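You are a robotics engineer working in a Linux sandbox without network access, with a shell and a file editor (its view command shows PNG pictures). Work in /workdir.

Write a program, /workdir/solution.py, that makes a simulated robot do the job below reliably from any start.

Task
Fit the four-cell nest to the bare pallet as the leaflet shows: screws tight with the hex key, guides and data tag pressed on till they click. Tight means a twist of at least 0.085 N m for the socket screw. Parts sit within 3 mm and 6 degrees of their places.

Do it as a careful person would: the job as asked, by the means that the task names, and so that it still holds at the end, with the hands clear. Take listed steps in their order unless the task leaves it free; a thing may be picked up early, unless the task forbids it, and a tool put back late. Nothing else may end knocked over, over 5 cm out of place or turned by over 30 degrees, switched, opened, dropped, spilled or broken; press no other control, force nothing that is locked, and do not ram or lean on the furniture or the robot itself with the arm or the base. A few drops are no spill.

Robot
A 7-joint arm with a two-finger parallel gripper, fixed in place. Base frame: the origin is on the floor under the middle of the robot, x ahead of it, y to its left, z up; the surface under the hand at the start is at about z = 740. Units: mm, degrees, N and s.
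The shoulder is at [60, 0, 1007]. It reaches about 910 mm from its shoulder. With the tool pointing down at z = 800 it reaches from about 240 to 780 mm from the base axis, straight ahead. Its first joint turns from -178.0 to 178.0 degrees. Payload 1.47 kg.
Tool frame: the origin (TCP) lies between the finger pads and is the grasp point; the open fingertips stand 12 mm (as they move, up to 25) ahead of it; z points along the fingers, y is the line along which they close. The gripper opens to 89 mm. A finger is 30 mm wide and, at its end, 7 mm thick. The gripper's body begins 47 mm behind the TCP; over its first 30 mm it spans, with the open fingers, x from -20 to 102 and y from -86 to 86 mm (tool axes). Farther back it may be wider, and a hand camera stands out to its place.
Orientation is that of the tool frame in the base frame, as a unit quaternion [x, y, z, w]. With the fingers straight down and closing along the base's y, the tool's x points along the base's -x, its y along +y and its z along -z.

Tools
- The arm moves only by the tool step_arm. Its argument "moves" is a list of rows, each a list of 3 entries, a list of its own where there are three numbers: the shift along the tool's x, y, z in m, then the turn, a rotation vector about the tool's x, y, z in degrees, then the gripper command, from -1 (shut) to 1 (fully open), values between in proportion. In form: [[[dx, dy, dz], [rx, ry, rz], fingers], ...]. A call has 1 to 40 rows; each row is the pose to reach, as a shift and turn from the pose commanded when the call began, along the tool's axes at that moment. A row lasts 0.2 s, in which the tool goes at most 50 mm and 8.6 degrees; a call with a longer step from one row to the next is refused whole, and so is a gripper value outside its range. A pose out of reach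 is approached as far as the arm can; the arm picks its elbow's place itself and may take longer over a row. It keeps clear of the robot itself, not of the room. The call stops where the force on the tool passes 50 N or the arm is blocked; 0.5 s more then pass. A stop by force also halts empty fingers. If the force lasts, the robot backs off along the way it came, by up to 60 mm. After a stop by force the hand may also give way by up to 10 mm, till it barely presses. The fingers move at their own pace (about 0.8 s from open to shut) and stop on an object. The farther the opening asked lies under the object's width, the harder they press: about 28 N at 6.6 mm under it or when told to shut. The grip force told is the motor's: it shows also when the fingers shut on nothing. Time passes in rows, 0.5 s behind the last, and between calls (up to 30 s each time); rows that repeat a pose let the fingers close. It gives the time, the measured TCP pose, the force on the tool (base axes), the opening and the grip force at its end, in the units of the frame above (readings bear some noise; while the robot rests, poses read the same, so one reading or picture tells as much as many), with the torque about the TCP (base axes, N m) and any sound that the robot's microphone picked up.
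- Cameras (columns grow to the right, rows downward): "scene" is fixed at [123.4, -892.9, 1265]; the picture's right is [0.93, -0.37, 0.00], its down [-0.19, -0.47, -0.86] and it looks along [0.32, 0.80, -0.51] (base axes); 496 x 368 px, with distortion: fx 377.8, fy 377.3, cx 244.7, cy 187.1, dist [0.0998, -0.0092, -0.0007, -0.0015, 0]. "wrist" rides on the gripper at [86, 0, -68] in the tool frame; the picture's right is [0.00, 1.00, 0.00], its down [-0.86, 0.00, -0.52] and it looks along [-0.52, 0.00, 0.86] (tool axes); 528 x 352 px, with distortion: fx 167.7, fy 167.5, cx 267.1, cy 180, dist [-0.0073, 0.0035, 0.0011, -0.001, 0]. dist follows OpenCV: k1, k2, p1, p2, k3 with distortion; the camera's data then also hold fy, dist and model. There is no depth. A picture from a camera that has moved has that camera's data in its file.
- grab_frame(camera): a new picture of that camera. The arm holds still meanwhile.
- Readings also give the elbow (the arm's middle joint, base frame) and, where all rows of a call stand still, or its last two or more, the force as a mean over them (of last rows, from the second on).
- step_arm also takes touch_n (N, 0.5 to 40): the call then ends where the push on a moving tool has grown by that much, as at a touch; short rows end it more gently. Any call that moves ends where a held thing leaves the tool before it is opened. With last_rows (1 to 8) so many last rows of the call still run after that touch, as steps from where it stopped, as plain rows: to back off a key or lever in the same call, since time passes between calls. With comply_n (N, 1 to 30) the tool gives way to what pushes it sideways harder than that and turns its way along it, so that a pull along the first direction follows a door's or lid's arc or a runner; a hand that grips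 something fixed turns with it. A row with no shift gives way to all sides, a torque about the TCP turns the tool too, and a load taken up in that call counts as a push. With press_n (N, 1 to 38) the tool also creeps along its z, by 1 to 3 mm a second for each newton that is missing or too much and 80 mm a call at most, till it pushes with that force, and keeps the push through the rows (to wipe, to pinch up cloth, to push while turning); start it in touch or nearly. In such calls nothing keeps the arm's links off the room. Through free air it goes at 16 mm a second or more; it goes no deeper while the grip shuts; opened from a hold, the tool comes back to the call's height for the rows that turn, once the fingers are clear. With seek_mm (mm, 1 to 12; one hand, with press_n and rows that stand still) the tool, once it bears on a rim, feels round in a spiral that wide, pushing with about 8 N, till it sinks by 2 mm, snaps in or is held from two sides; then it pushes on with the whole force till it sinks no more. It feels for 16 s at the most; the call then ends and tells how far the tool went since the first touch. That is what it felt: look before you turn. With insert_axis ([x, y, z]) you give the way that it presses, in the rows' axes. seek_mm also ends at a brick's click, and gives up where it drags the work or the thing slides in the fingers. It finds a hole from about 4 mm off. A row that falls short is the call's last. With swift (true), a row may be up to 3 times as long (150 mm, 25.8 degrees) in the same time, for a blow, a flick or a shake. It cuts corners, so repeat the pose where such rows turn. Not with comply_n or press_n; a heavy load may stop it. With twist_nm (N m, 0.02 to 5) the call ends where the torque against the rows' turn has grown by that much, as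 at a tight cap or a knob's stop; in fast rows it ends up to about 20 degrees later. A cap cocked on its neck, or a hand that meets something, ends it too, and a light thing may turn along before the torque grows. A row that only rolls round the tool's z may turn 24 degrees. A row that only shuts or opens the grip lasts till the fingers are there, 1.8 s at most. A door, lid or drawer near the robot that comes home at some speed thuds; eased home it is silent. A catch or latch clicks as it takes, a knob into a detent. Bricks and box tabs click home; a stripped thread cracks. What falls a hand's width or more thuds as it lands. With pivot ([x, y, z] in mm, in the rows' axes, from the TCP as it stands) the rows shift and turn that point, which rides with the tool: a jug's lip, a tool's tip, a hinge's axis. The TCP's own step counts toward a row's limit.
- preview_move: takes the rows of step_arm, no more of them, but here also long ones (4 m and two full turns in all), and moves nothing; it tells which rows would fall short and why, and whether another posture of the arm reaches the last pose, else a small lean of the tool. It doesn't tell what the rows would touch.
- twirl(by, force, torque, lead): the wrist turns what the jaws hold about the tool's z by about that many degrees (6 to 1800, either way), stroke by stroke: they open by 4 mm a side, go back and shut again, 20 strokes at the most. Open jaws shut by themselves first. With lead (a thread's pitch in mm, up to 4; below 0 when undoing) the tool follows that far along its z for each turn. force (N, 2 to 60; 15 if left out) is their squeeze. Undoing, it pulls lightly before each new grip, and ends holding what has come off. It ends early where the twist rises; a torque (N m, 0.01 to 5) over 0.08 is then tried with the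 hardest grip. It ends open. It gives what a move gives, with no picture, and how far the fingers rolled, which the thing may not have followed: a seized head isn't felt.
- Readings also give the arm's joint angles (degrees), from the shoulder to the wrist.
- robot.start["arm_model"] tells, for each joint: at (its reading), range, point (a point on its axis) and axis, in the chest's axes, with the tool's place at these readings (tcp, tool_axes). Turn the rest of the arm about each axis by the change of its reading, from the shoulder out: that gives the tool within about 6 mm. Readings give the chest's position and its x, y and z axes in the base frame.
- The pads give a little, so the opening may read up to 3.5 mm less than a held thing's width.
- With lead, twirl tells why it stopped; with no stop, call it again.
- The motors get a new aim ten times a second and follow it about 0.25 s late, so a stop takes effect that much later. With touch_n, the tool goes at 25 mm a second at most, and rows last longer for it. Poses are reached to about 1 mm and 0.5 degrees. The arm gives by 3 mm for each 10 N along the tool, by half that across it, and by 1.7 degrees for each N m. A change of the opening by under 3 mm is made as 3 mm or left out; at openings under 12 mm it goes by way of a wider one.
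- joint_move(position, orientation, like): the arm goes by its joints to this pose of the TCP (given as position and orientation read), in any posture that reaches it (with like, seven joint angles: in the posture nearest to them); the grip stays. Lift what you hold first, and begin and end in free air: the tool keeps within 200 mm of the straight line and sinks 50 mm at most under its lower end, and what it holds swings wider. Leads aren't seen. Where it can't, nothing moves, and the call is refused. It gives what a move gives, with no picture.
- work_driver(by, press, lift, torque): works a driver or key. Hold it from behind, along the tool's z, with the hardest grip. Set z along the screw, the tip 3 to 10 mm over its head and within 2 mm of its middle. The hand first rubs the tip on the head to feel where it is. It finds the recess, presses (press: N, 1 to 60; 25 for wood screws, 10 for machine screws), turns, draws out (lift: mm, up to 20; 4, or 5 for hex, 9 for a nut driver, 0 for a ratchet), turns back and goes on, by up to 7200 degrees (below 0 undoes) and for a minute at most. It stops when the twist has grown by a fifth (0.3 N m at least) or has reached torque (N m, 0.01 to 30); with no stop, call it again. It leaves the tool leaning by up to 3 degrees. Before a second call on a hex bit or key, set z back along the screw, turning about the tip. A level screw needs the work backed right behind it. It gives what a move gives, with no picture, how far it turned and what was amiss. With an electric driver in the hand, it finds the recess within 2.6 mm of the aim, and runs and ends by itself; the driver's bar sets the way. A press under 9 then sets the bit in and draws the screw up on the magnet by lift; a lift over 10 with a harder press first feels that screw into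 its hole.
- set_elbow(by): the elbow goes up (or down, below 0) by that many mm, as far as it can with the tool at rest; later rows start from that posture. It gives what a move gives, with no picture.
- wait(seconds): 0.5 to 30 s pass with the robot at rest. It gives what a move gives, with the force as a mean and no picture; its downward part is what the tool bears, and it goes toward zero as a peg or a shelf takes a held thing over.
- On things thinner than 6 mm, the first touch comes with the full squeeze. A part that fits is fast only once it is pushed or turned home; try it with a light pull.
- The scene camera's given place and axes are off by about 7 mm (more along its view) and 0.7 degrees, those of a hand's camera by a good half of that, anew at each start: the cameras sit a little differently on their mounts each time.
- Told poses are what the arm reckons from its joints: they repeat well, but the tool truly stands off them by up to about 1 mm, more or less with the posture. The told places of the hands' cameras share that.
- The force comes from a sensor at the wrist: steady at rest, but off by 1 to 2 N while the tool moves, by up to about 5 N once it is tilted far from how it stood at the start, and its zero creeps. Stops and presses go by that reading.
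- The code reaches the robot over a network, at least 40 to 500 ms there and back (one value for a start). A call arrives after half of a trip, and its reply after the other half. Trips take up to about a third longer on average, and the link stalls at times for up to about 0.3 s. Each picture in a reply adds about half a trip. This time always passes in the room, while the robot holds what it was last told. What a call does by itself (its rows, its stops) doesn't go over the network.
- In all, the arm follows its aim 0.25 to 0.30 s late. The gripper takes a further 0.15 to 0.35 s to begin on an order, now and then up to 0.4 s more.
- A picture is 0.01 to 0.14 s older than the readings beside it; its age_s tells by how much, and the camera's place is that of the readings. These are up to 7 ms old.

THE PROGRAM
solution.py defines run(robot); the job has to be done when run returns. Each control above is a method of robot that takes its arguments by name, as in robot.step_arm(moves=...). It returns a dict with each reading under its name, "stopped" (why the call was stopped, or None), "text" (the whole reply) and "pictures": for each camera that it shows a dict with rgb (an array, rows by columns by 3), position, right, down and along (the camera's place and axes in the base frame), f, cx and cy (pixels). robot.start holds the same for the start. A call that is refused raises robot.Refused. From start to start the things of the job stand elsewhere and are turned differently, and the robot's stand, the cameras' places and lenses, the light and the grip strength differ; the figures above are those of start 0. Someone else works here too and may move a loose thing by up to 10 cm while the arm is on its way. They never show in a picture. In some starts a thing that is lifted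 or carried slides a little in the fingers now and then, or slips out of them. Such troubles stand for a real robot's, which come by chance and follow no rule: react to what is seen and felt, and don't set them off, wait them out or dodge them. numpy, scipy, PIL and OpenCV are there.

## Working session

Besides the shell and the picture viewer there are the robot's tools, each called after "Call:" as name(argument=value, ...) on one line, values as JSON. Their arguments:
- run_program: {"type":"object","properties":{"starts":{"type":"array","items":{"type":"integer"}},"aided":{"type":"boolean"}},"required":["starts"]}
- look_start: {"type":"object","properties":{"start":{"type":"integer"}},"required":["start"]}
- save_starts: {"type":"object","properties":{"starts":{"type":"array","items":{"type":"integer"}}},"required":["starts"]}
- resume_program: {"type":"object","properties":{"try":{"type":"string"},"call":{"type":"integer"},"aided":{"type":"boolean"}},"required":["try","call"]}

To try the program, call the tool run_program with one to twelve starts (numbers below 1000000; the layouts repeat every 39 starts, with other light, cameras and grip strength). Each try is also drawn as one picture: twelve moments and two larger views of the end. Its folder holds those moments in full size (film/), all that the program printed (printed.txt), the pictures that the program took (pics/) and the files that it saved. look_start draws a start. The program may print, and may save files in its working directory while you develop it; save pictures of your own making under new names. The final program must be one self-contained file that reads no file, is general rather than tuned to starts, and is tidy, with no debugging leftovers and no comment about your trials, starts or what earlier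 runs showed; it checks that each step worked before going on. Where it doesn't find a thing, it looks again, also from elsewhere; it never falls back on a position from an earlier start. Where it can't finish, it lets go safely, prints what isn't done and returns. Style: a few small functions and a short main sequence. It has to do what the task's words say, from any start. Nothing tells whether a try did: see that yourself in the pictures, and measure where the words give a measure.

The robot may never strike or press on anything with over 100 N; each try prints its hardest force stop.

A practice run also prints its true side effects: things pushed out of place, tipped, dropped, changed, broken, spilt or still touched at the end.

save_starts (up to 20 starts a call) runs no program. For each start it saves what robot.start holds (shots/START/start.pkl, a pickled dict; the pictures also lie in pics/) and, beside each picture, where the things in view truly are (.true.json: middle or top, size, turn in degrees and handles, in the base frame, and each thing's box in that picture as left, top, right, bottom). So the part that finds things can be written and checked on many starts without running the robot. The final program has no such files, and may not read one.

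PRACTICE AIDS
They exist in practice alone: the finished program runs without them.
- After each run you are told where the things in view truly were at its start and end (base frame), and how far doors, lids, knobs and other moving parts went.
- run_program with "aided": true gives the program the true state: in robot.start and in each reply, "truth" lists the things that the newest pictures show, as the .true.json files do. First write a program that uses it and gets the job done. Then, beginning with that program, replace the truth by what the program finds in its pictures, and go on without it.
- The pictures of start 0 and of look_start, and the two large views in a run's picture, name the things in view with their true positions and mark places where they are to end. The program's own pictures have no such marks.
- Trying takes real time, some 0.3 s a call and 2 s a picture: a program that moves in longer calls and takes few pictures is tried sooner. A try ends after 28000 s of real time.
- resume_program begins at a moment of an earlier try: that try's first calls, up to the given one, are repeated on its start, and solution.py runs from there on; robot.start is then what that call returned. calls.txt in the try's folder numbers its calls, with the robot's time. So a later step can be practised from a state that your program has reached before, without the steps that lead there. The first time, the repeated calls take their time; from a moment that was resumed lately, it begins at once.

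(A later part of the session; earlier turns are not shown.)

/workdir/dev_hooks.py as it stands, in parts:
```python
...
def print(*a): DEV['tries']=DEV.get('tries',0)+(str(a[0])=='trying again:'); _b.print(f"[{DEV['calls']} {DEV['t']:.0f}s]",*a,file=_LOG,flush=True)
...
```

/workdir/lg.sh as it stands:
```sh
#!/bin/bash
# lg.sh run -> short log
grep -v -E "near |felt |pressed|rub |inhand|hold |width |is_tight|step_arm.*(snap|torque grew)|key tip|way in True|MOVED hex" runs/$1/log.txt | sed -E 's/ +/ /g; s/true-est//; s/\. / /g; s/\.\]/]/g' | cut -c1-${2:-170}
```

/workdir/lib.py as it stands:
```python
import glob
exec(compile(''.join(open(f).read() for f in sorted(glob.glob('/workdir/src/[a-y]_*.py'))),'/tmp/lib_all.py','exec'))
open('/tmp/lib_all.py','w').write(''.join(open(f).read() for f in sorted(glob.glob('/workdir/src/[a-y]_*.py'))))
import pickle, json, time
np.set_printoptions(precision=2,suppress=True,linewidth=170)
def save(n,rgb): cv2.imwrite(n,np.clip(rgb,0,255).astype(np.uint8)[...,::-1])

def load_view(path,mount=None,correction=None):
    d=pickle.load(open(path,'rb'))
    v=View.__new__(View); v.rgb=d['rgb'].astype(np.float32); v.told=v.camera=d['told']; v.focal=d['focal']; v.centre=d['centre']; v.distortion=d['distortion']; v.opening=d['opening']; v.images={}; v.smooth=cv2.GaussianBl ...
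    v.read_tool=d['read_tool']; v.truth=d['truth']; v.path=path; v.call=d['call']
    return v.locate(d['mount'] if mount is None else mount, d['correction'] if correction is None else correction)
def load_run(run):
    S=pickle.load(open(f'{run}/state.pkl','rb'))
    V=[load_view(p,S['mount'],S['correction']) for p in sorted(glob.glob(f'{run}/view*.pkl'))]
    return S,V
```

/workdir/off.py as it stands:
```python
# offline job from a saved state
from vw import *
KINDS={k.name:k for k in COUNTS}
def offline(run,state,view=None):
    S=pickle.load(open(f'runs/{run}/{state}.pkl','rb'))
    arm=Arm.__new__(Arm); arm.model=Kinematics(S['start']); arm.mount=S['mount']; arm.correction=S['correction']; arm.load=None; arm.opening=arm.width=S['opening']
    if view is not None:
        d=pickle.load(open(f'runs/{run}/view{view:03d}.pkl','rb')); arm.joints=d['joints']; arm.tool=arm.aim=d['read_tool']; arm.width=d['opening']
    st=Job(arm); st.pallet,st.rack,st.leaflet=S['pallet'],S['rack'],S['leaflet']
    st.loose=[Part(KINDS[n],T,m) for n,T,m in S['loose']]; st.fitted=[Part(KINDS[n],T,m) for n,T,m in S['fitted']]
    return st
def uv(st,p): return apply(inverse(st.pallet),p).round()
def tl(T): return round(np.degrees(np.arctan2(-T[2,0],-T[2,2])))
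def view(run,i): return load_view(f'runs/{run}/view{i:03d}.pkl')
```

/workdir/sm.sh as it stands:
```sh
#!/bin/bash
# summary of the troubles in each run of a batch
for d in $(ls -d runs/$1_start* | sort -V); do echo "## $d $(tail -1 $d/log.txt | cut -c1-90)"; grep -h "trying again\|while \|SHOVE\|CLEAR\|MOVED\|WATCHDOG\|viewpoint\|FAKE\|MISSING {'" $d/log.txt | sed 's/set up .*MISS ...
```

Call:
run_program(starts=[24,25,26,27,28,29,30,31,32,33,34,19], aided=true)

```text
start 24: the program ran to its end; ended at 1437 s after 651 calls; force stops 0; side effects: none; picture: runs/037_start24/film.png
truly, at the start (base frame, mm): nest rail middle [133.0, 694.0, 751.0], turned 50.0 degrees; stop post middle [220.0, 404.0, 756.0], turned -79.0 degrees; stop post middle [531.0, 525.0, 756.0], turned -90.0 degrees; nest rail middle [0.0, 728.0, 751.0], turned 40.0 degrees; stop post middle [603.0, 367.0, 748.0], turned -39.0 degrees; stop post middle [548.0, 158.0, 760.0], turned -169.0 degrees; coding peg middle [646.0, 393.0, 759.0], turned 140.0 degrees; side guide middle [482.0, 130.0, 749.0], turned -16.0 degrees; socket screw middle [462.0, 250.0, 746.0], turned 77.0 degrees; socket screw middle [304.0, 247.0, 744.0], turned -176.0 degrees; side guide middle [148.0, 443.0, 749.0], turned 36.0 degrees; socket screw middle [188.0, 357.0, 744.0], turned -110.0 degrees; socket screw middle [691.0, 221.0, 746.0], turned -41.0 degrees; data tag middle [32.0, 569.0, 748.0], turned 160.0 degrees; hex key middle [641.0, 238.0, 796.0], turned 45.0 degrees
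truly, at the end (base frame, mm): nest rail middle [376.0, 525.0, 781.0], turned -45.0 degrees; stop post middle [427.0, 475.0, 796.0], turned -127.0 degrees; stop post middle [363.0, 411.0, 796.0], turned -119.0 degrees; nest rail middle [312.0, 461.0, 781.0], turned -45.0 degrees; stop post middle [262.0, 511.0, 796.0], turned 12.0 degrees; stop post middle [326.0, 576.0, 796.0], turned -163.0 degrees; coding peg middle [444.0, 337.0, 777.0], turned -168.0 degrees; side guide middle [406.0, 554.0, 790.0], turned 135.0 degrees; socket screw middle [389.0, 385.0, 781.0], turned 106.0 degrees; socket screw middle [300.0, 601.0, 781.0], turned 17.0 degrees; side guide middle [283.0, 432.0, 790.0], turned 135.0 degrees; socket screw middle [453.0, 448.0, 781.0], turned 97.0 degrees; socket screw middle [236.0, 538.0, 781.0], turned 37.0 degrees; data tag middle [217.0, 620.0, 778.0], turned 156.0 degrees; bare pallet middle [344.0, 493.0, 761.0], turned -45.0 degrees; leaflet middle [586.0, 725.0, 873.0], turned -46.0 degrees

start 25: the program ran to its end; ended at 1646 s after 819 calls; force stops 0; side effects: none; picture: runs/037_start25/film.png
truly, at the start (base frame, mm): nest rail middle [457.0, 269.0, 751.0], turned 5.0 degrees; stop post middle [629.0, -219.0, 756.0], turned -13.0 degrees; stop post middle [245.0, -194.0, 756.0], turned 84.0 degrees; nest rail middle [480.0, 406.0, 751.0], turned -19.0 degrees; stop post middle [253.0, -343.0, 756.0], turned -52.0 degrees; stop post middle [496.0, -257.0, 760.0], turned -15.0 degrees; coding peg middle [660.0, -285.0, 759.0], turned 167.0 degrees; side guide middle [264.0, 270.0, 749.0], turned 92.0 degrees; side guide middle [260.0, -100.0, 749.0], turned 136.0 degrees; socket screw middle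 [595.0, -48.0, 744.0], turned -42.0 degrees; data tag middle [248.0, 101.0, 748.0], turned 173.0 degrees; bare pallet middle [442.0, 5.0, 761.0], turned -90.0 degrees
truly, at the end (base frame, mm): nest rail middle [397.0, 5.0, 781.0], turned -90.0 degrees; stop post middle [398.0, 76.0, 796.0], turned 77.0 degrees; nest rail middle [487.0, 5.0, 781.0], turned -90.0 degrees; stop post middle [488.0, 76.0, 796.0], turned -42.0 degrees; stop post middle [398.0, -66.0, 796.0], turned -70.0 degrees; coding peg middle [402.0, -175.0, 777.0], turned 107.0 degrees; side guide middle [529.0, 5.0, 790.0], turned -90.0 degrees; socket screw middle [397.0, 113.0, 781.0], turned 159.0 degrees; socket screw middle [487.0, 113.0, 781.0], turned 126.0 degrees; side guide middle [356.0, 5.0, 790.0], turned 90.0 degrees; data tag middle [442.0, 185.0, 778.0], turned -125.0 degrees; bare pallet middle [442.0, 5.0, 761.0], turned -90.0 degrees; leaflet middle [758.0, -18.0, 873.0], turned -89.0 degrees; steel parts dish middle [777.0, 405.0, 761.0], turned -90.0 degrees

start 26: the program ran to its end; ended at 1766 s after 854 calls; force stops 0; side effects: none; picture: runs/037_start26/film.png
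truly, at the start (base frame, mm): nest rail middle [450.0, 499.0, 751.0], turned 179.0 degrees; stop post middle [314.0, -185.0, 756.0], turned -116.0 degrees; stop post middle [611.0, -258.0, 756.0], turned -137.0 degrees; nest rail middle [414.0, 382.0, 751.0], turned 177.0 degrees; stop post middle [665.0, -136.0, 756.0], turned -6.0 degrees; stop post middle [354.0, -239.0, 756.0], turned 146.0 degrees; coding peg middle [303.0, -265.0, 759.0], turned 120.0 degrees; side guide middle [331.0, 118.0, 749.0], turned 99.0 degrees; socket screw middle [347.0, -320.0, 744.0], turned 121.0 degrees; socket screw middle [438.0, -212.0, 748.0], turned -7.0 degrees; side guide middle [258.0, 50.0, 749.0], turned 79.0 degrees; socket screw middle [560.0, -363.0, 748.0], turned 7.0 degrees; socket screw middle [394.0, -430.0, 744.0], turned -52.0 degrees; data tag middle [293.0, 275.0, 748.0], turned 130.0 degrees; hex key middle [522.0, -335.0, 796.0], turned 0.0 degrees; prismatic cell middle [532.0, -658.0, 793.0], turned -90.0 degrees
truly, at the end (base frame, mm): nest rail middle [537.0, 55.0, 781.0], turned 90.0 degrees; stop post middle [447.0, 126.0, 796.0], turned -114.0 degrees; stop post middle [537.0, -16.0, 796.0], turned -83.0 degrees; nest rail middle [447.0, 55.0, 781.0], turned 90.0 degrees; stop post middle [537.0, 126.0, 796.0], turned -5.0 degrees; stop post middle [447.0, -16.0, 796.0], turned 164.0 degrees; coding peg middle [452.0, -125.0, 777.0], turned 130.0 degrees; side guide middle [406.0, 55.0, 790.0], turned -90.0 degrees; socket screw middle [537.0, -53.0, 781.0], turned -98.0 degrees; socket screw middle [447.0, -53.0, 781.0], turned 4.0 degrees; side guide middle [579.0, 55.0, 790.0], turned 90.0 degrees; socket screw middle [447.0, 163.0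, 781.0], turned -60.0 degrees; socket screw middle [537.0, 163.0, 781.0], turned -123.0 degrees; data tag middle [492.0, 235.0, 778.0], turned 132.0 degrees; bare pallet middle [492.0, 55.0, 761.0], turned -90.0 degrees; leaflet middle [815.0, -36.0, 873.0], turned -94.0 degrees

start 27: the program ran to its end; ended at 603 s after 308 calls; force stops 0; side effects: none; picture: runs/037_start27/film.png
truly, at the start (base frame, mm): nest rail middle [700.0, -69.0, 751.0], turned -47.0 degrees; stop post middle [191.0, -357.0, 756.0], turned -1.0 degrees; stop post middle [240.0, -593.0, 756.0], turned 123.0 degrees; nest rail middle [606.0, -145.0, 751.0], turned 132.0 degrees; stop post middle [197.0, -559.0, 760.0], turned -36.0 degrees; stop post middle [57.0, -446.0, 756.0], turned -65.0 degrees; coding peg middle [74.0, -487.0, 759.0], turned -66.0 degrees; side guide middle [320.0, -175.0, 749.0], turned 43.0 degrees; socket screw middle [144.0, -398.0, 744.0], turned 124.0 degrees; socket screw middle [99.0, -704.0, 746.0], turned -139.0 degrees; side guide middle [389.0, -120.0, 749.0], turned -62.0 degrees; socket screw middle [77.0, -372.0, 744.0], turned 105.0 degrees; socket screw middle [120.0, -769.0, 744.0], turned -125.0 degrees; data tag middle [235.0, -302.0, 748.0], turned -101.0 degrees; bare pallet middle [387.0, -380.0, 761.0], turned -135.0 degrees
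truly, at the end (base frame, mm): nest rail middle [418.0, -412.0, 781.0], turned -135.0 degrees; stop post middle [191.0, -357.0, 756.0], turned -1.0 degrees; stop post middle [240.0, -593.0, 756.0], turned 123.0 degrees; nest rail middle [355.0, -348.0, 781.0], turned 45.0 degrees; stop post middle [57.0, -446.0, 756.0], turned -65.0 degrees; coding peg middle [74.0, -487.0, 759.0], turned -66.0 degrees; side guide middle [320.0, -175.0, 749.0], turned 43.0 degrees; socket screw middle [99.0, -704.0, 746.0], turned -139.0 degrees; side guide middle [389.0, -120.0, 749.0], turned -62.0 degrees; socket screw middle [279.0, -424.0, 786.0], turned 4.0 degrees; data tag middle [235.0, -302.0, 748.0], turned -101.0 degrees; hex key middle [132.0, -676.0, 796.0], turned -39.0 degrees; bridge busbar middle [-183.0, -829.0, 750.0], turned -139.0 degrees

start 28: the program ran to its end; ended at 1318 s after 701 calls; force stops 0; side effects: none; picture: runs/037_start28/film.png
truly, at the start (base frame, mm): nest rail middle [509.0, 421.0, 751.0], turned 1.0 degrees; stop post middle [393.0, -68.0, 756.0], turned 34.0 degrees; stop post middle [749.0, -137.0, 756.0], turned -32.0 degrees; nest rail middle [553.0, 498.0, 751.0], turned -166.0 degrees; stop post middle [432.0, -96.0, 756.0], turned 122.0 degrees; stop post middle [723.0, -248.0, 756.0], turned -95.0 degrees; coding peg middle [675.0, -359.0, 750.0], turned 178.0 degrees; side guide middle [427.0, -260.0, 749.0], turned 94.0 degrees; socket screw middle [412.0, 57.0, 744.0], turned 168.0 degrees; socket screw middle [408.0, -179.0, 744.0], turned -114.0 degrees; side guide middle [409.0, 244.0, 749.0], turned 86.0 degrees; socket screw middle [387.0, -328.0, 744.0], turned 131.0 degrees; socket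 screw middle [767.0, -171.0, 744.0], turned -108.0 degrees; data tag middle [423.0, 360.0, 748.0], turned 26.0 degrees; hex key middle [622.0, -285.0, 796.0], turned 0.0 degrees; bridge busbar middle [507.0, -615.0, 750.0], turned -94.0 degrees
truly, at the end (base frame, mm): nest rail middle [637.0, 106.0, 781.0], turned -90.0 degrees; stop post middle [547.0, 34.0, 796.0], turned 79.0 degrees; stop post middle [637.0, 176.0, 796.0], turned -19.0 degrees; nest rail middle [547.0, 105.0, 781.0], turned 90.0 degrees; stop post middle [638.0, 34.0, 796.0], turned 107.0 degrees; stop post middle [547.0, 176.0, 796.0], turned -21.0 degrees; coding peg middle [552.0, -75.0, 777.0], turned 108.0 degrees; side guide middle [679.0, 105.0, 790.0], turned -90.0 degrees; socket screw middle [637.0, 213.0, 781.0], turned -90.0 degrees; side guide middle [506.0, 105.0, 790.0], turned 90.0 degrees; socket screw middle [547.0, 213.0, 781.0], turned 123.0 degrees; data tag middle [592.0, 285.0, 778.0], turned 35.0 degrees; bare pallet middle [592.0, 105.0, 761.0], turned -90.0 degrees; leaflet middle [875.0, 141.0, 873.0], turned -83.0 degrees; steel parts dish middle [927.0, 505.0, 761.0], turned -90.0 degrees

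start 29: the program ran to its end; ended at 1503 s after 729 calls; force stops 0; side effects: none; picture: runs/037_start29/film.png
truly, at the start (base frame, mm): nest rail middle [549.0, 182.0, 751.0], turned 3.0 degrees; stop post middle [679.0, -376.0, 756.0], turned 23.0 degrees; stop post middle [619.0, -357.0, 756.0], turned 41.0 degrees; nest rail middle [438.0, 295.0, 751.0], turned 150.0 degrees; stop post middle [436.0, -556.0, 748.0], turned -151.0 degrees; stop post middle [431.0, -345.0, 756.0], turned -10.0 degrees; coding peg middle [705.0, -462.0, 759.0], turned 86.0 degrees; side guide middle [305.0, -369.0, 749.0], turned 61.0 degrees; socket screw middle [423.0, -456.0, 748.0], turned -124.0 degrees; socket screw middle [261.0, -280.0, 744.0], turned -133.0 degrees; side guide middle [339.0, -471.0, 749.0], turned 34.0 degrees; socket screw middle [289.0, -130.0, 744.0], turned 177.0 degrees; socket screw middle [319.0, -291.0, 744.0], turned 102.0 degrees; data tag middle [327.0, -244.0, 748.0], turned 158.0 degrees; bare pallet middle [492.0, -95.0, 761.0], turned -90.0 degrees; leaflet middle [827.0, -76.0, 873.0], turned -88.0 degrees
truly, at the end (base frame, mm): nest rail middle [447.0, -95.0, 781.0], turned -90.0 degrees; stop post middle [447.0, -166.0, 796.0], turned 81.0 degrees; stop post middle [537.0, -24.0, 796.0], turned 40.0 degrees; nest rail middle [537.0, -95.0, 781.0], turned 90.0 degrees; stop post middle [447.0, -24.0, 796.0], turned 123.0 degrees; stop post middle [537.0, -166.0, 796.0], turned -2.0 degrees; coding peg middle [452.0, -275.0, 777.0], turned 54.0 degrees; side guide middle [579.0, -95.0, 790.0], turned -90.0 degrees; socket screw middle [447.0, 13.0, 781.0], turned 151.0 degrees; socket screw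 middle [447.0, -203.0, 781.0], turned 38.0 degrees; side guide middle [406.0, -95.0, 790.0], turned -90.0 degrees; socket screw middle [537.0, 13.0, 781.0], turned -90.0 degrees; socket screw middle [537.0, -203.0, 781.0], turned 31.0 degrees; data tag middle [492.0, 85.0, 778.0], turned 161.0 degrees; bare pallet middle [492.0, -95.0, 761.0], turned -90.0 degrees; leaflet middle [827.0, -76.0, 873.0], turned -88.0 degrees

start 30: the program ran to its end; ended at 753 s after 402 calls; force stops 0; side effects: none; picture: runs/037_start30/film.png
truly, at the start (base frame, mm): nest rail middle [489.0, 232.0, 751.0], turned -7.0 degrees; stop post middle [432.0, -558.0, 756.0], turned -11.0 degrees; stop post middle [254.0, -385.0, 756.0], turned -149.0 degrees; nest rail middle [472.0, 310.0, 751.0], turned -176.0 degrees; stop post middle [256.0, -217.0, 756.0], turned 87.0 degrees; stop post middle [606.0, -29.0, 756.0], turned -69.0 degrees; coding peg middle [334.0, -440.0, 763.0], turned 109.0 degrees; side guide middle [255.0, -100.0, 749.0], turned 78.0 degrees; socket screw middle [337.0, -302.0, 746.0], turned 66.0 degrees; socket screw middle [254.0, 25.0, 744.0], turned 139.0 degrees; side guide middle [256.0, -318.0, 749.0], turned -82.0 degrees; socket screw middle [530.0, -424.0, 746.0], turned 38.0 degrees; socket screw middle [529.0, -297.0, 744.0], turned 101.0 degrees; data tag middle [261.0, 185.0, 748.0], turned 54.0 degrees; bare pallet middle [442.0, -45.0, 761.0], turned -90.0 degrees; leaflet middle [763.0, -68.0, 873.0], turned -87.0 degrees
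truly, at the end (base frame, mm): nest rail middle [487.0, -45.0, 781.0], turned -90.0 degrees; stop post middle [432.0, -558.0, 756.0], turned -11.0 degrees; stop post middle [254.0, -385.0, 756.0], turned -149.0 degrees; nest rail middle [397.0, -45.0, 781.0], turned 90.0 degrees; stop post middle [256.0, -217.0, 756.0], turned 87.0 degrees; stop post middle [606.0, -29.0, 756.0], turned -69.0 degrees; coding peg middle [334.0, -440.0, 763.0], turned 109.0 degrees; side guide middle [255.0, -100.0, 749.0], turned 78.0 degrees; socket screw middle [487.0, 63.0, 786.0], turned 135.0 degrees; socket screw middle [397.0, -153.0, 786.0], turned 16.0 degrees; side guide middle [256.0, -318.0, 749.0], turned -81.0 degrees; socket screw middle [530.0, -424.0, 746.0], turned 38.0 degrees; socket screw middle [487.0, -153.0, 786.0], turned -152.0 degrees; data tag middle [261.0, 185.0, 748.0], turned 54.0 degrees; hex key middle [322.0, -353.0, 752.0], turned 12.0 degrees; bare pallet middle [442.0, -45.0, 761.0], turned -90.0 degrees

start 31: the program ran to its end; ended at 585 s after 240 calls; force stops 0; side effects: none; picture: runs/037_start31/film.png
truly, at the start (base frame, mm): nest rail middle [171.0, 566.0, 751.0], turned 50.0 degrees; stop post middle [613.0, 103.0, 760.0], turned 165.0 degrees; stop post middle [509.0, -21.0, 756.0], turned -109.0 degrees; nest rail middle [79.0, 689.0, 751.0], turned -173.0 degrees; stop post middle [753.0, 95.0, 756.0], turned -129.0 degrees; stop post middle [704.0, 117.0, 760.0], turned 131.0 degrees; coding peg middle [500.0, 55.0, 759.0], turned -151.0 degrees; side guide middle [231.0, 285.0, 749.0], turned 16.0 degrees; socket screw middle [546.0, 190.0, 746.0], turned 142.0 degrees; socket screw middle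 [442.0, 86.0, 744.0], turned -69.0 degrees; side guide middle [364.0, 153.0, 749.0], turned -42.0 degrees; socket screw middle [455.0, 27.0, 744.0], turned -34.0 degrees; socket screw middle [401.0, 62.0, 744.0], turned -121.0 degrees; data tag middle [149.0, 376.0, 748.0], turned 106.0 degrees; bare pallet middle [380.0, 387.0, 761.0], turned -45.0 degrees
truly, at the end (base frame, mm): nest rail middle [412.0, 419.0, 781.0], turned -45.0 degrees; stop post middle [461.0, 44.0, 756.0], turned 176.0 degrees; stop post middle [509.0, -21.0, 756.0], turned -109.0 degrees; nest rail middle [348.0, 355.0, 781.0], turned 135.0 degrees; stop post middle [753.0, 95.0, 756.0], turned -129.0 degrees; stop post middle [704.0, 117.0, 760.0], turned 131.0 degrees; coding peg middle [500.0, 55.0, 759.0], turned -151.0 degrees; side guide middle [231.0, 285.0, 749.0], turned 16.0 degrees; socket screw middle [558.0, 199.0, 746.0], turned 132.0 degrees; socket screw middle [424.0, 279.0, 786.0], turned -47.0 degrees; side guide middle [364.0, 153.0, 749.0], turned -42.0 degrees; socket screw middle [335.0, 495.0, 786.0], turned 120.0 degrees; socket screw middle [488.0, 342.0, 786.0], turned -62.0 degrees; data tag middle [149.0, 376.0, 748.0], turned 106.0 degrees; hex key middle [677.0, 132.0, 796.0], turned 45.0 degrees; bare pallet middle [380.0, 387.0, 761.0], turned -45.0 degrees

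start 32: the program ran to its end; ended at 1267 s after 654 calls; force stops 0; side effects: none; picture: runs/037_start32/film.png
truly, at the start (base frame, mm): nest rail middle [490.0, 548.0, 751.0], turned 179.0 degrees; stop post middle [320.0, 148.0, 756.0], turned 9.0 degrees; stop post middle [414.0, -322.0, 760.0], turned -110.0 degrees; nest rail middle [477.0, 424.0, 751.0], turned 9.0 degrees; stop post middle [345.0, -154.0, 756.0], turned -107.0 degrees; stop post middle [651.0, -55.0, 756.0], turned -40.0 degrees; coding peg middle [284.0, -91.0, 759.0], turned -56.0 degrees; side guide middle [296.0, -173.0, 749.0], turned -59.0 degrees; socket screw middle [484.0, -385.0, 744.0], turned -144.0 degrees; socket screw middle [398.0, -394.0, 744.0], turned -121.0 degrees; side guide middle [314.0, -14.0, 749.0], turned 68.0 degrees; socket screw middle [291.0, -303.0, 744.0], turned 179.0 degrees; socket screw middle [343.0, -238.0, 744.0], turned -121.0 degrees; data tag middle [288.0, 313.0, 748.0], turned -176.0 degrees; hex key middle [522.0, -285.0, 796.0], turned 0.0 degrees; bare pallet middle [492.0, 105.0, 761.0], turned -90.0 degrees
truly, at the end (base frame, mm): nest rail middle [447.0, 105.0, 781.0], turned 90.0 degrees; stop post middle [447.0, 176.0, 796.0], turned 35.0 degrees; stop post middle [537.0, 177.0, 796.0], turned -98.0 degrees; nest rail middle [537.0, 105.0, 781.0], turned -90.0 degrees; stop post middle [447.0, 34.0, 796.0], turned -106.0 degrees; stop post middle [537.0, 34.0, 796.0], turned -55.0 degrees; coding peg middle [452.0, -75.0, 777.0], turned -97.0 degrees; side guide middle [579.0, 105.0, 790.0], turned 90.0 degrees; socket screw middle [447.0, 213.0, 781.0], turned 132.0 degrees; socket screw middle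 [537.0, 213.0, 781.0], turned 75.0 degrees; side guide middle [406.0, 105.0, 790.0], turned 90.0 degrees; socket screw middle [537.0, -3.0, 781.0], turned 43.0 degrees; socket screw middle [447.0, -3.0, 781.0], turned 102.0 degrees; data tag middle [492.0, 285.0, 778.0], turned 139.0 degrees; bare pallet middle [492.0, 105.0, 761.0], turned -90.0 degrees; leaflet middle [801.0, -8.0, 873.0], turned -94.0 degrees

start 33: the program ran to its end; ended at 275 s after 162 calls; force stops 0; side effects: none; picture: runs/037_start33/film.png
truly, at the start (base frame, mm): nest rail middle [107.0, 586.0, 751.0], turned 53.0 degrees; stop post middle [436.0, 29.0, 756.0], turned -15.0 degrees; stop post middle [500.0, 49.0, 756.0], turned -173.0 degrees; nest rail middle [114.0, 742.0, 751.0], turned -127.0 degrees; stop post middle [379.0, 171.0, 756.0], turned 152.0 degrees; stop post middle [407.0, 149.0, 756.0], turned -127.0 degrees; coding peg middle [592.0, 144.0, 754.0], turned 140.0 degrees; side guide middle [378.0, 89.0, 749.0], turned -64.0 degrees; socket screw middle [332.0, 182.0, 744.0], turned -67.0 degrees; socket screw middle [257.0, 204.0, 744.0], turned -69.0 degrees; side guide middle [294.0, 243.0, 749.0], turned -33.0 degrees; socket screw middle [676.0, 388.0, 744.0], turned -133.0 degrees; socket screw middle [684.0, 295.0, 744.0], turned 17.0 degrees; data tag middle [168.0, 339.0, 748.0], turned -159.0 degrees; hex key middle [641.0, 168.0, 796.0], turned 45.0 degrees; bare pallet middle [344.0, 422.0, 761.0], turned -45.0 degrees
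truly, at the end (base frame, mm): nest rail middle [376.0, 454.0, 781.0], turned -45.0 degrees; stop post middle [436.0, 29.0, 756.0], turned -15.0 degrees; stop post middle [500.0, 49.0, 756.0], turned -173.0 degrees; nest rail middle [313.0, 390.0, 781.0], turned 135.0 degrees; stop post middle [379.0, 171.0, 756.0], turned 152.0 degrees; stop post middle [407.0, 149.0, 756.0], turned -127.0 degrees; coding peg middle [592.0, 144.0, 754.0], turned 140.0 degrees; side guide middle [378.0, 89.0, 749.0], turned -64.0 degrees; socket screw middle [332.0, 182.0, 744.0], turned -67.0 degrees; socket screw middle [257.0, 204.0, 744.0], turned -69.0 degrees; side guide middle [294.0, 243.0, 749.0], turned -33.0 degrees; socket screw middle [676.0, 388.0, 744.0], turned -133.0 degrees; socket screw middle [453.0, 378.0, 786.0], turned -30.0 degrees; data tag middle [168.0, 339.0, 748.0], turned -159.0 degrees; bare pallet middle [344.0, 422.0, 761.0], turned -45.0 degrees; hex key middle [641.0, 168.0, 796.0], turned 45.0 degrees

start 34: the program ran to its end; ended at 509 s after 301 calls; force stops 0; side effects: none; picture: runs/037_start34/film.png
truly, at the start (base frame, mm): nest rail middle [299.0, 573.0, 751.0], turned 45.0 degrees; stop post middle [871.0, 250.0, 756.0], turned 1.0 degrees; stop post middle [366.0, 192.0, 756.0], turned 40.0 degrees; nest rail middle [236.0, 650.0, 751.0], turned 43.0 degrees; stop post middle [769.0, -11.0, 748.0], turned 47.0 degrees; stop post middle [724.0, -1.0, 760.0], turned 55.0 degrees; coding peg middle [584.0, 15.0, 759.0], turned -81.0 degrees; side guide middle [335.0, 244.0, 749.0], turned 79.0 degrees; socket screw middle [702.0, 339.0, 744.0], turned 67.0 degrees; socket screw middle [552.0, 70.0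, 744.0], turned -74.0 degrees; side guide middle [468.0, 89.0, 749.0], turned -40.0 degrees; socket screw middle [785.0, 212.0, 744.0], turned -123.0 degrees; socket screw middle [432.0, 147.0, 744.0], turned -57.0 degrees; data tag middle [296.0, 316.0, 748.0], turned -38.0 degrees
truly, at the end (base frame, mm): nest rail middle [518.0, 383.0, 781.0], turned -45.0 degrees; stop post middle [871.0, 250.0, 756.0], turned 1.0 degrees; stop post middle [366.0, 192.0, 756.0], turned 40.0 degrees; stop post middle [769.0, -11.0, 748.0], turned 47.0 degrees; stop post middle [724.0, -1.0, 760.0], turned 55.0 degrees; coding peg middle [584.0, 15.0, 759.0], turned -81.0 degrees; side guide middle [335.0, 244.0, 749.0], turned 79.0 degrees; side guide middle [468.0, 89.0, 749.0], turned -40.0 degrees; data tag middle [296.0, 316.0, 748.0], turned -38.0 degrees; hex key middle [783.0, 97.0, 796.0], turned 45.0 degrees; bare pallet middle [486.0, 351.0, 761.0], turned -45.0 degrees; leaflet middle [714.0, 548.0, 873.0], turned -34.0 degrees

start 19: the program ran to its end; ended at 1230 s after 636 calls; force stops 0; side effects: none; picture: runs/037_start19/film.png
truly, at the start (base frame, mm): nest rail middle [551.0, 416.0, 751.0], turned 173.0 degrees; stop post middle [327.0, -59.0, 756.0], turned -111.0 degrees; stop post middle [395.0, -269.0, 756.0], turned 71.0 degrees; nest rail middle [492.0, 534.0, 751.0], turned -30.0 degrees; stop post middle [338.0, -287.0, 756.0], turned 58.0 degrees; stop post middle [652.0, -144.0, 756.0], turned -99.0 degrees; coding peg middle [357.0, -139.0, 759.0], turned -155.0 degrees; side guide middle [488.0, -145.0, 760.0], turned -1.0 degrees; socket screw middle [359.0, -90.0, 744.0], turned -95.0 degrees; socket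 screw middle [549.0, -182.0, 760.0], turned -40.0 degrees; side guide middle [340.0, -202.0, 749.0], turned -179.0 degrees; socket screw middle [539.0, -361.0, 744.0], turned 14.0 degrees; socket screw middle [399.0, -159.0, 744.0], turned 170.0 degrees; data tag middle [367.0, -3.0, 748.0], turned 57.0 degrees; bare pallet middle [542.0, 105.0, 761.0], turned -90.0 degrees
truly, at the end (base frame, mm): nest rail middle [587.0, 105.0, 781.0], turned 90.0 degrees; stop post middle [497.0, 176.0, 796.0], turned -126.0 degrees; stop post middle [587.0, 177.0, 796.0], turned 73.0 degrees; nest rail middle [497.0, 105.0, 781.0], turned -90.0 degrees; stop post middle [497.0, 34.0, 796.0], turned 71.0 degrees; stop post middle [587.0, 34.0, 796.0], turned -93.0 degrees; coding peg middle [502.0, -75.0, 777.0], turned -169.0 degrees; side guide middle [629.0, 105.0, 790.0], turned 90.0 degrees; socket screw middle [497.0, -3.0, 781.0], turned 98.0 degrees; side guide middle [456.0, 105.0, 790.0], turned 90.0 degrees; socket screw middle [497.0, 213.0, 781.0], turned -98.0 degrees; socket screw middle [587.0, 213.0, 781.0], turned -62.0 degrees; data tag middle [542.0, 285.0, 778.0], turned 25.0 degrees; bare pallet middle [542.0, 105.0, 761.0], turned -90.0 degrees; leaflet middle [848.0, 92.0, 873.0], turned -88.0 degrees; steel parts dish middle [877.0, 505.0, 761.0], turned -90.0 degrees
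```

```bash
cd /workdir && rm -rf src_037 && cp -r src src_037 && sed -i 's/|MOVED\\|WATCHDOG/|MOVED [lb]\\|WATCHDOG/' sm.sh && ./sm.sh 037 14
```

```text
## runs/037_start19 [633 1228s] the nest is fitted
## runs/037_start24 [648 1434s] the nest is fitted
  [129 272s] SHOVE screw [255. -88. -23.] [  0. -75.   0.] False 0 25
  [279 641s] the key has shifted in the fingers
## runs/037_start25 [818 1645s] the nest is fitted
  [87 164s] the screw seems to have moved
  [266 525s] the key has shifted in the fingers
      x5
## runs/037_start26 [853 1764s] the nest is fitted
  [143 270s] SHOVE screw [267. -54. -22.] [  0. -75.   0.] False 0 0
  [162 341s] it slipped out of the fingers
  [227 472s] the screw is not properly between the fingers
  [236 491s] CLEAR hex key [390.  30.  26.]
  [379 785s] the key has shifted in the fingers
      x3
## runs/037_start27 [307 603s] WATCHDOG
  [149 271s] something is in the way of the fingers
      x6
  [258 443s] the pose is out of reach
      x9
  [307 603s] WATCHDOG
## runs/037_start28 [700 1317s] the nest is fitted
  [144 254s] it slipped out of the fingers
  [261 471s] the key has shifted in the fingers
  [493 975s] it is no longer where it was seen
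## runs/037_start29 [728 1501s] the nest is fitted
  [146 267s] SHOVE screw [361. -70. -21.] [12. 43.  0.] True 0 -40
  [164 335s] something is in the way of the fingers
  [246 499s] the key has shifted in the fingers
      x3
## runs/037_start30 [402 753s] WATCHDOG
  [112 199s] something is in the way of the fingers
  [203 365s] CLEAR hex key [390.  30.  26.]
  [218 402s] it slipped out of the fingers
  [233 425s] something is in the way of the fingers
  [244 444s] it is no longer where it was seen
  [248 454s] SHOVE hex key [245. -73.  23.] [  0. -51.   0.] False 0 0
  [260 480s] SHOVE hex key [ 248. -122.   23.] [-11.  11.   0.] False 0 0
  [265 495s] something is in the way of the fingers
  [270 503s] SHOVE hex key [ 248. -121.   23.] [-11.  11.   0.] False 0 0
  [274 519s] something is in the way of the fingers
  [280 528s] SHOVE hex key [ 247. -121.   23.] [-11.  10.   0.] False 0 0
  [298 565s] the hex key seems to have moved
  [311 593s] something is in the way of the fingers
  [326 620s] the hex key is not properly between the fingers
## runs/037_start31 [239 576s] many attempts have failed; not done: fit a screw, tighten a screw, tighten a sc
  [152 271s] SHOVE screw [257. -21. -23.] [ 0. 39.  0.] False 0 25
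  [163 307s] CLEAR stop post [365. -36. -10.]
  [187 366s] there is no way to take the screw
      x14
## runs/037_start32 [651 1266s] the nest is fitted
  [278 570s] the key has shifted in the fingers
      x2
## runs/037_start33 [162 275s] WATCHDOG
  [105 166s] the pose is out of reach
      x15
  [162 275s] WATCHDOG
## runs/037_start34 [298 509s] WATCHDOG
  [134 233s] the pose is out of reach
      x15
  [298 509s] WATCHDOG
```

```bash
cd /workdir && ./lg.sh 037_start33 200 | sed -n '1,20p'; echo; ./lg.sh 037_start34 200 | sed -n '8,22p'; echo; ./lg.sh 037_start27 200 | sed -n '8,34p'
```

```text
[0 0s] === set_up
[30 43s] set up [('rail', [-284.0, -52.0, -19.0], np.float64(1.0)), ('rail', [-390.0, 63.0, -19.0], np.float64(1.0)), ('x key', [390.0, 30.0, 26.0], np.float64(0.89)), ('guide', [260.0, -212.0, -21.0]
[30 43s] === advance rail [-0 45 11]
[34 64s] take rail [-284 -52 -19] m1.00 cost 0.9 w 28 43 tilts 0 0 to [-0 45 11] view 15
[52 88s] DONE rail  [-0.76 1.12 -0.24] tilt 0 0.0 yaw -45.0 -45.0 
[52 88s] === advance rail [ -0 -45 11]
[56 96s] take rail [-390 64 -19] m0.83 cost 1.5 w 28 43 tilts 22 22 to [ -0 -45 11] view 20
[76 122s] DONE rail  [-0.08 0.72 -0.24] tilt 0 0.0 yaw 135.0 -45.0 
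[76 122s] === advance screw [108 45 16]
[82 133s] take screw [330 150 -26] m0.86 cost 3.3 w 10 25 tilts 48 -38 to [108 45 27] view 25
[101 160s] DONE screw  [-0.08 1.53 -0.24] tilt 0 0.0 yaw -30.0 -45.0 
[101 160s] === advance screw [-108 45 16]
[105 166s] take screw [ 161 -178 -26] m0.88 cost 6.0 w 10 17 tilts 26 -60 to [-108 45 31] view 30
[105 166s] trying again: the pose is out of reach
[109 173s] take screw [ 161 -178 -26] m0.89 cost 9.0 w 10 17 tilts 26 -60 to [-108 45 31] view 32
[109 173s] trying again: the pose is out of reach
[113 180s] take screw [ 161 -178 -26] m0.89 cost 12.0 w 10 25 tilts 26 -60 to [-108 45 31] view 34
[113 180s] trying again: the pose is out of reach
[117 186s] take screw [ 161 -178 -26] m0.90 cost 15.0 w 10 17 tilts 26 -60 to [-108 45 31] view 36
[117 186s] trying again: the pose is out of reach

[77 136s] DONE rail  [ 0.53 -0.21 -0.24] tilt 0 0.0 yaw -45.0 -44.9 
[77 136s] === advance screw [108 45 16]
[82 147s] take screw [ 246 -152 -26] m0.91 cost 3.1 w 10 25 tilts -48 38 to [108 45 27] view 26
[104 182s] DONE screw  [ 0.51 -0.64 -0.24] tilt 0 0.0 yaw -99.0 -44.9 
[104 182s] === advance screw [-108 45 16]
[108 192s] take screw [ 107 -182 -26] m0.91 cost 3.9 w 10 25 tilts 18 -68 to [-108 45 31] view 31
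[128 223s] DONE screw  [ 0.42 -0.2 -0.24] tilt 0 0.0 yaw -95.0 -44.9 
[128 223s] === advance screw [108 -45 16]
[134 233s] take screw [162 144 -26] m0.91 cost 6.4 w 34 41 tilts 0 0 to [-290 50 -26] view 36
[134 233s] trying again: the pose is out of reach
[138 242s] take screw [162 145 -26] m0.90 cost 8.9 w 35.17084949975101 50.17084949975101 tilts -16 -1 to [150 85 4] view 38
[156 280s] take screw [149 84 4] m0.91 cost 4.7 w 10 25 tilts 18 -68 to [108 -45 31] view 41
[176 311s] DONE screw  [ 0.07 -0.93 -0.24] tilt 0 0.0 yaw 89.0 -44.9 
[176 311s] === advance screw [-108 -45 16]
[181 321s] take screw [310 113 -26] m0.91 cost 1.7 w 10 25 tilts 27 27 to [-165 -70 4] view 46

[65 121s] take rail [-321 -11 -19] m1.00 cost 0.9 w 28 43 tilts 0 0 to [ -0 -45 11] view 23
[83 150s] DONE rail  [ 0.06 -0.27 0.06] tilt 0 0.0 yaw 45.0 -135.0 
[83 150s] === advance screw [108 45 16]
[89 162s] take screw [ 214 -224 -26] m0.89 cost 2.8 w 10 25 tilts -48 38 to [108 45 27] view 28
[109 194s] DONE screw  [-0.21 -0.27 0.06] tilt 0 0.0 yaw 163.0 -135.0 
[109 194s] === advance screw [-108 45 16]
[113 205s] take screw [ 184 -158 -26] m0.94 cost 4.4 w 10 17 tilts -33 53 to [-108 45 31] view 33
[136 246s] DONE screw  [ 0.06 -0.01 0.06] tilt 0 0.0 yaw 105.0 -135.0 
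[136 246s] === advance screw [108 -45 16]
[143 262s] take screw [464 87 -26] m0.93 cost 5.7 w 10 25 tilts 18 -68 to [108 -45 31] view 40
[149 271s] trying again: something is in the way of the fingers
[157 285s] take screw [464 87 -26] m0.94 cost 9.0 w 10 25 tilts 18 -68 to [108 -45 31] view 43
[163 295s] trying again: something is in the way of the fingers
[171 308s] take screw [464 87 -26] m0.92 cost 12.0 w 10 25 tilts 18 -68 to [108 -45 31] view 46
[177 317s] trying again: something is in the way of the fingers
[185 330s] take screw [464 87 -26] m0.93 cost 14.9 w 10 25 tilts 18 -68 to [108 -45 31] view 49
[191 339s] trying again: something is in the way of the fingers
[199 352s] take screw [464 87 -26] m0.94 cost 17.8 w 10 25 tilts 18 -68 to [108 -45 31] view 52
[205 362s] trying again: something is in the way of the fingers
[213 375s] take screw [464 87 -26] m0.92 cost 21.0 w 10 25 tilts 18 -68 to [108 -45 31] view 55
[219 384s] trying again: something is in the way of the fingers
[227 398s] take screw [464 87 -26] m0.93 cost 23.9 w 10 25 tilts 18 -68 to [108 -45 31] view 58
[250 430s] DONE screw  [0.43 0.09 0.06] tilt 0 0.0 yaw 4.0 -135.0 
[250 430s] === advance screw [-108 -45 16]
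[258 443s] take screw [433 25 -23] m0.88 cost 1.7 w 10 25 tilts 7 -3 to [150 85 4] view 63
[258 443s] trying again: the pose is out of reach
[264 455s] take screw [433 26 -23] m0.89 cost 1.8 w 10 25 tilts -7 3 to [150 85 4] view 65
```

```bash
cd /workdir && grep -n "" runs/037_start27/log.txt | sed -n '/\[143 /,/\[164 /p' | cut -c1-200 | head -24;  grep -n "" runs/037_start27/log.txt | sed -n '/\[227 /,/\[236 /p' | cut -c1-200 | head; sed -n 143,151p runs/037_start27/calls.txt | cut -c1-260; ls runs/037_start27/state*
```

```text
55:[143 262s]     near 38 [-0.1 -0.3  0. ] m0.82
56:[143 262s] take screw [464.  87. -26.] m0.93 cost 5.7 w 10 25 tilts 18 -68 to [108. -45.  31.] view 40
57:[148 270s]     near 40 [ 0.2  0.1 -0. ] m0.89
58:[149 271s]     felt 42.0
59:[149 271s] trying again: something is in the way of the fingers
60:[157 285s] take screw [464.  87. -26.] m0.94 cost 9.0 w 10 25 tilts 18 -68 to [108. -45.  31.] view 43
61:[162 294s]     near 43 [ 0.2 -0.3 -0. ] m0.88
62:[163 295s]     felt 41.9
63:[163 295s] trying again: something is in the way of the fingers
64:[171 308s] take screw [464.  87. -26.] m0.92 cost 12.0 w 10 25 tilts 18 -68 to [108. -45.  31.] view 46
65:[176 315s]     near 46 [ 0.2  0.1 -0. ] m0.89
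66:[177 317s]     felt 41.5
67:[177 317s] trying again: something is in the way of the fingers
68:[185 330s] take screw [464.  87. -26.] m0.93 cost 14.9 w 10 25 tilts 18 -68 to [108. -45.  31.] view 49
69:[190 337s]     near 49 [ 0.3 -0.2 -0. ] m0.89
70:[191 339s]     felt 42.0
71:[191 339s] trying again: something is in the way of the fingers
72:[199 352s] take screw [464.  87. -26.] m0.94 cost 17.8 w 10 25 tilts 18 -68 to [108. -45.  31.] view 52
73:[204 360s]     near 52 [ 0.2 -0.1 -0. ] m0.87
74:[205 362s]     felt 41.6
75:[205 362s] trying again: something is in the way of the fingers
76:[213 375s] take screw [464.  87. -26.] m0.92 cost 21.0 w 10 25 tilts 18 -68 to [108. -45.  31.] view 55
77:[218 383s]     near 55 [ 0.4 -0.  -0. ] m0.88
78:[219 384s]     felt 42.1
80:[227 398s] take screw [464.  87. -26.] m0.93 cost 23.9 w 10 25 tilts 18 -68 to [108. -45.  31.] view 58
81:[232 405s]     near 58 [ 0.6  0.2 -0. ] m0.88
82:[234 410s]     felt -0.8
83:[237 414s]    width 9.7
84:[242 421s]     hold screw true-est [ 0.58 -1.37 -1.29] tilt 1 0.1 yaw -1.0 -165.0 ('in tool', array([-1.3, -1.5,  0.3]))
85:[242 421s]     inhand fit 59 [-0.6 -0.1  0.8] [ 0.9 -1.4 -0. ] 0.81 tilt -68
86:[245 425s]     felt 0.2
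87:[246 426s]     pressed (5, 0.6) {} [-0.2  0.1 -6.2] [-0.7 -0.4 -0.2]
88:[246 426s]     way in True
89:[250 430s]     near 60 [-1.  -0.2 -0. ] m0.87
143 262.1 s grab_frame
144 266.2 s joint_move
145 267.2 s joint_move
146 268.4 s step_arm
147 269.5 s step_arm
148 269.6 s grab_frame
149 270.9 s step_arm
150 272.4 s step_arm
151 276.9 s joint_move
runs/037_start27/state.pkl
runs/037_start27/state109.pkl
runs/037_start27/state136.pkl
runs/037_start27/state250.pkl
runs/037_start27/state60.pkl
runs/037_start27/state83.pkl
```

```bash
cd /workdir && ./lg.sh 037_start30 200 | sed -n '9,70p'
```

```text
[78 136s] === advance screw [108 45 16]
[82 148s] take screw [253 87 -26] m0.87 cost 4.6 w 10 17 tilts 18 -68 to [108 45 31] view 25
[101 176s] DONE screw  [ 0.66 -1.21 0.16] tilt 0 0.0 yaw -152.0 -90.0 
[101 176s] === advance screw [-108 45 16]
[107 188s] take screw [ 257 -105 -24] m0.87 cost 5.0 w 10 17 tilts -41 53 to [-108 45 31] view 30
[112 199s] trying again: something is in the way of the fingers
[117 212s] take screw [ 237 -127 -26] m0.88 cost 1.4 w 10 25 tilts 5 4 to [150 85 4] view 33
[134 247s] take screw [150 85 4] m0.92 cost 2.7 w 10 25 tilts 48 -38 to [-108 45 27] view 36
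[154 279s] DONE screw  [ 0.8 -1.21 0.16] tilt 0 0.0 yaw 135.0 -90.0 
[154 279s] === advance screw [108 -45 16]
[159 286s] take screw [ -69 -187 -26] m0.90 cost 2.4 w 10 25 tilts 35 34 to [-165 -70 4] view 41
[179 325s] take screw [-165 -70 4] m0.90 cost 3.1 w 10 25 tilts -48 38 to [108 -45 27] view 44
[198 357s] DONE screw  [ 0.66 -1.15 0.16] tilt 0 0.0 yaw 16.0 -90.0 
[198 357s] === advance screw [-108 -45 16]
[203 365s] CLEAR hex key [390 30 26]
[203 365s] === advance hex key [290 -80 26]
[207 383s] take hex key [390 30 26] m0.77 cost 0.8 w 18 33 tilts 15 15 to [290 -80 26] view 51
[218 402s] joint_move {} [399.3, -367.3, 904.2] F [1.8, 0.0, 0.6] w 0.0 ['stopped: the held thing left the tool']
[218 402s] trying again: it slipped out of the fingers
[218 402s] LOOK FOR {'hex key': 1} view 52
[224 409s] still missing {}
[228 418s] take hex key [250 -81 -57] m0.70 cost 1.3 w 72 87 tilts 6 0 to [290 -80 26] view 57
[233 425s] trying again: something is in the way of the fingers
[238 434s] LOOK FOR {'hex key': 1} view 60
[244 444s] still missing {}
[244 444s] trying again: it is no longer where it was seen
[248 454s] SHOVE hex key [245 -73 23] [ 0 -51 0] False 0 0
[260 480s] SHOVE hex key [ 248 -122 23] [-11 11 0] False 0 0
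[265 495s] trying again: something is in the way of the fingers
[270 503s] SHOVE hex key [ 248 -121 23] [-11 11 0] False 0 0
[274 519s] trying again: something is in the way of the fingers
[280 528s] SHOVE hex key [ 247 -121 23] [-11 10 0] False 0 0
[295 557s] take hex key [ 246 -121 -60] m0.71 cost 3.5 w 18 25 tilts 0 0 to [290 -80 26] view 73
[298 565s] trying again: the hex key seems to have moved
[306 584s] take hex key [ 279 -125 -56] m0.65 cost 3.1 w 18 33 tilts 4 7 to [290 -80 26] view 78
[311 593s] trying again: something is in the way of the fingers
[317 602s] take hex key [ 279 -125 -56] m0.73 cost 3.5 w 18 33 tilts -4 -7 to [290 -80 26] view 81
[326 620s] trying again: the hex key is not properly between the fingers
[331 628s] take hex key [ 279 -125 -56] m0.69 cost 4.4 w 18 25 tilts 26 22 to [290 -80 26] view 84
[335 634s] trying again: the hex key seems to have moved
[340 643s] take hex key [ 279 -125 -56] m0.71 cost 4.5 w 18 25 tilts 26 22 to [290 -80 26] view 87
[349 659s] trying again: the hex key is not properly between the fingers
[355 669s] take hex key [ 279 -125 -56] m0.69 cost 5.2 w 18 25 tilts -26 -22 to [290 -80 26] view 90
[364 684s] trying again: the hex key is not properly between the fingers
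[370 694s] take hex key [ 279 -126 -56] m0.75 cost 6.5 w 18 33 tilts -3 -7 to [290 -80 26] view 93
[376 708s] trying again: something is in the way of the fingers
[381 716s] take hex key [ 279 -125 -56] m0.71 cost 6.1 w 18 33 tilts 4 7 to [290 -80 26] view 96
[386 724s] trying again: something is in the way of the fingers
[392 733s] take hex key [ 279 -126 -56] m0.73 cost 6.9 w 18 33 tilts 21 15 to [290 -80 26] view 99
[401 751s] trying again: the hex key is not properly between the fingers
[402 753s] WATCHDOG
```

```bash
cd /workdir && cat vw.py; cat ov.py | head -40; python3 - <<'E'
from off import *
for i in (52,55,56,57,58,59,62,72,76):
    d=pickle.load(open(f'runs/037_start30/view{i:03d}.pkl','rb'))
    print(i,d['call'],[(t['centre'],t['yaw'],t['tilt']) for t in d['truth'] if t['name']=='hex key'])
E
```

```text
import sys
from lib import *
def sheet(ims,cols,name='v/a.png',scale=1):
    ims=[np.asarray(i,np.float32) for i in ims]
    while len(ims)%cols: ims.append(ims[0]*0)
    M=np.vstack([np.hstack(ims[i:i+cols]) for i in range(0,len(ims),cols)])
    if scale!=1: M=cv2.resize(M,None,fx=scale,fy=scale,interpolation=cv2.INTER_CUBIC if scale>1 else cv2.INTER_AREA)
    save(name,M)
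if __name__=='__main__':
    P=sorted(glob.glob(sys.argv[1]+'/view*.pkl'))
    idx=eval(sys.argv[2]) if len(sys.argv)>2 else range(len(P))
    ims=[]
    for i in idx:
        im=load_view(P[i]).rgb.copy(); cv2.putText(im,str(i%len(P)),(4,16),0,0.55,(255,0,0),2); ims.append(im)
    sheet(ims,int(sys.argv[3]) if len(sys.argv)>3 else 3,scale=float(sys.argv[4]) if len(sys.argv)>4 else 1)
def draw_boxes(v,B,k=2,col=(255,0,0)):
    im=cv2.resize(v.rgb,None,fx=k,fy=k,interpolation=cv2.INTER_CUBIC)
    for T,h in zip(B.poses,B.halves):
        C=[(-1,-1),(1,-1),(1,1),(-1,1),(-1,-1)]
        for z in (1,):
            for a,b in zip(C,C[1:]):
                P=apply(T,np.linspace(np.r_[a,z]*h,np.r_[b,z]*h,30))
                for p in v.project(P): cv2.circle(im,tuple(np.int32((p+.5)*k)),1,col,-1)
    return im
from t2 import *
def overlay(v,part,ob,n=260,half=None,reach=2):
    half=half or part.kind.size*0.75+6
    c=v.project(part.place); s=max(distance(v.project(part.place+a),c) for a in(X,Y,Z)); h=half*s; k=n/(2*h)
    M=np.array([[k,0,n/2-k*c[0]],[0,k,n/2-k*c[1]]])
    im=cv2.warpAffine(v.rgb,M,(n,n),flags=cv2.INTER_CUBIC)
    pts,nr=outline(v,part.kind,part.pose,ob)
    if len(pts)>=12:
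        _,off,cl,_=edges(v,part.kind,part.pose,ob,reach); px=v.project(pts)
        for p,nn,o,c_ in zip(px,nr,off,cl):
            cv2.circle(im,tuple(np.int32(M@[*p,1]+.5)),1,(255,0,0),-1)
            if c_>.3: cv2.circle(im,tuple(np.int32(M@[*(p+nn*o),1]+.5)),1,(255,255,255),-1)
    cv2.putText(im,f'{part.match:.2f} {s:.1f}',(3,14),0,.45,(255,255,0),1)
    return im
def tpose(t): return pose(t['centre'])@turn(Z*t['yaw'])@turn(X*t['tilt'])
if __name__=='__main__':
    ims=[]
    S,V=load_run('runs/009_start0'); V=V[S['first']:]; st=station(S); ob=st.supports()
    for kind,i in((GUIDE,1),(POST,0),(TAG,0),(KEY,0)):
        t=[t for t in S['truth'] if t['name']==kind.name][i]; T=tpose(t)
        W=best_views(V,kind,T,ob,5); p=fit_outline(kind,T,W,ob,RESTING)
        ims+=[overlay(v,p,ob) for v in W]
    sheet(ims,5)
52 220 [([359.0, -280.0, 793.0], 11.0, 165)]
55 226 [([359.0, -280.0, 793.0], 11.0, 165)]
56 228 [([359.0, -280.0, 793.0], 11.0, 165)]
57 232 [([359.0, -280.0, 793.0], 11.0, 165)]
58 236 [([359.0, -280.0, 793.0], 11.0, 165)]
59 238 [([368.0, -314.0, 791.0], 5.0, 154)]
62 244 [([369.0, -290.0, 792.0], 7.0, 180)]
72 295 [([321.0, -292.0, 792.0], 7.0, 180)]
76 304 [([324.0, -353.0, 752.0], 14.0, 91)]
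```

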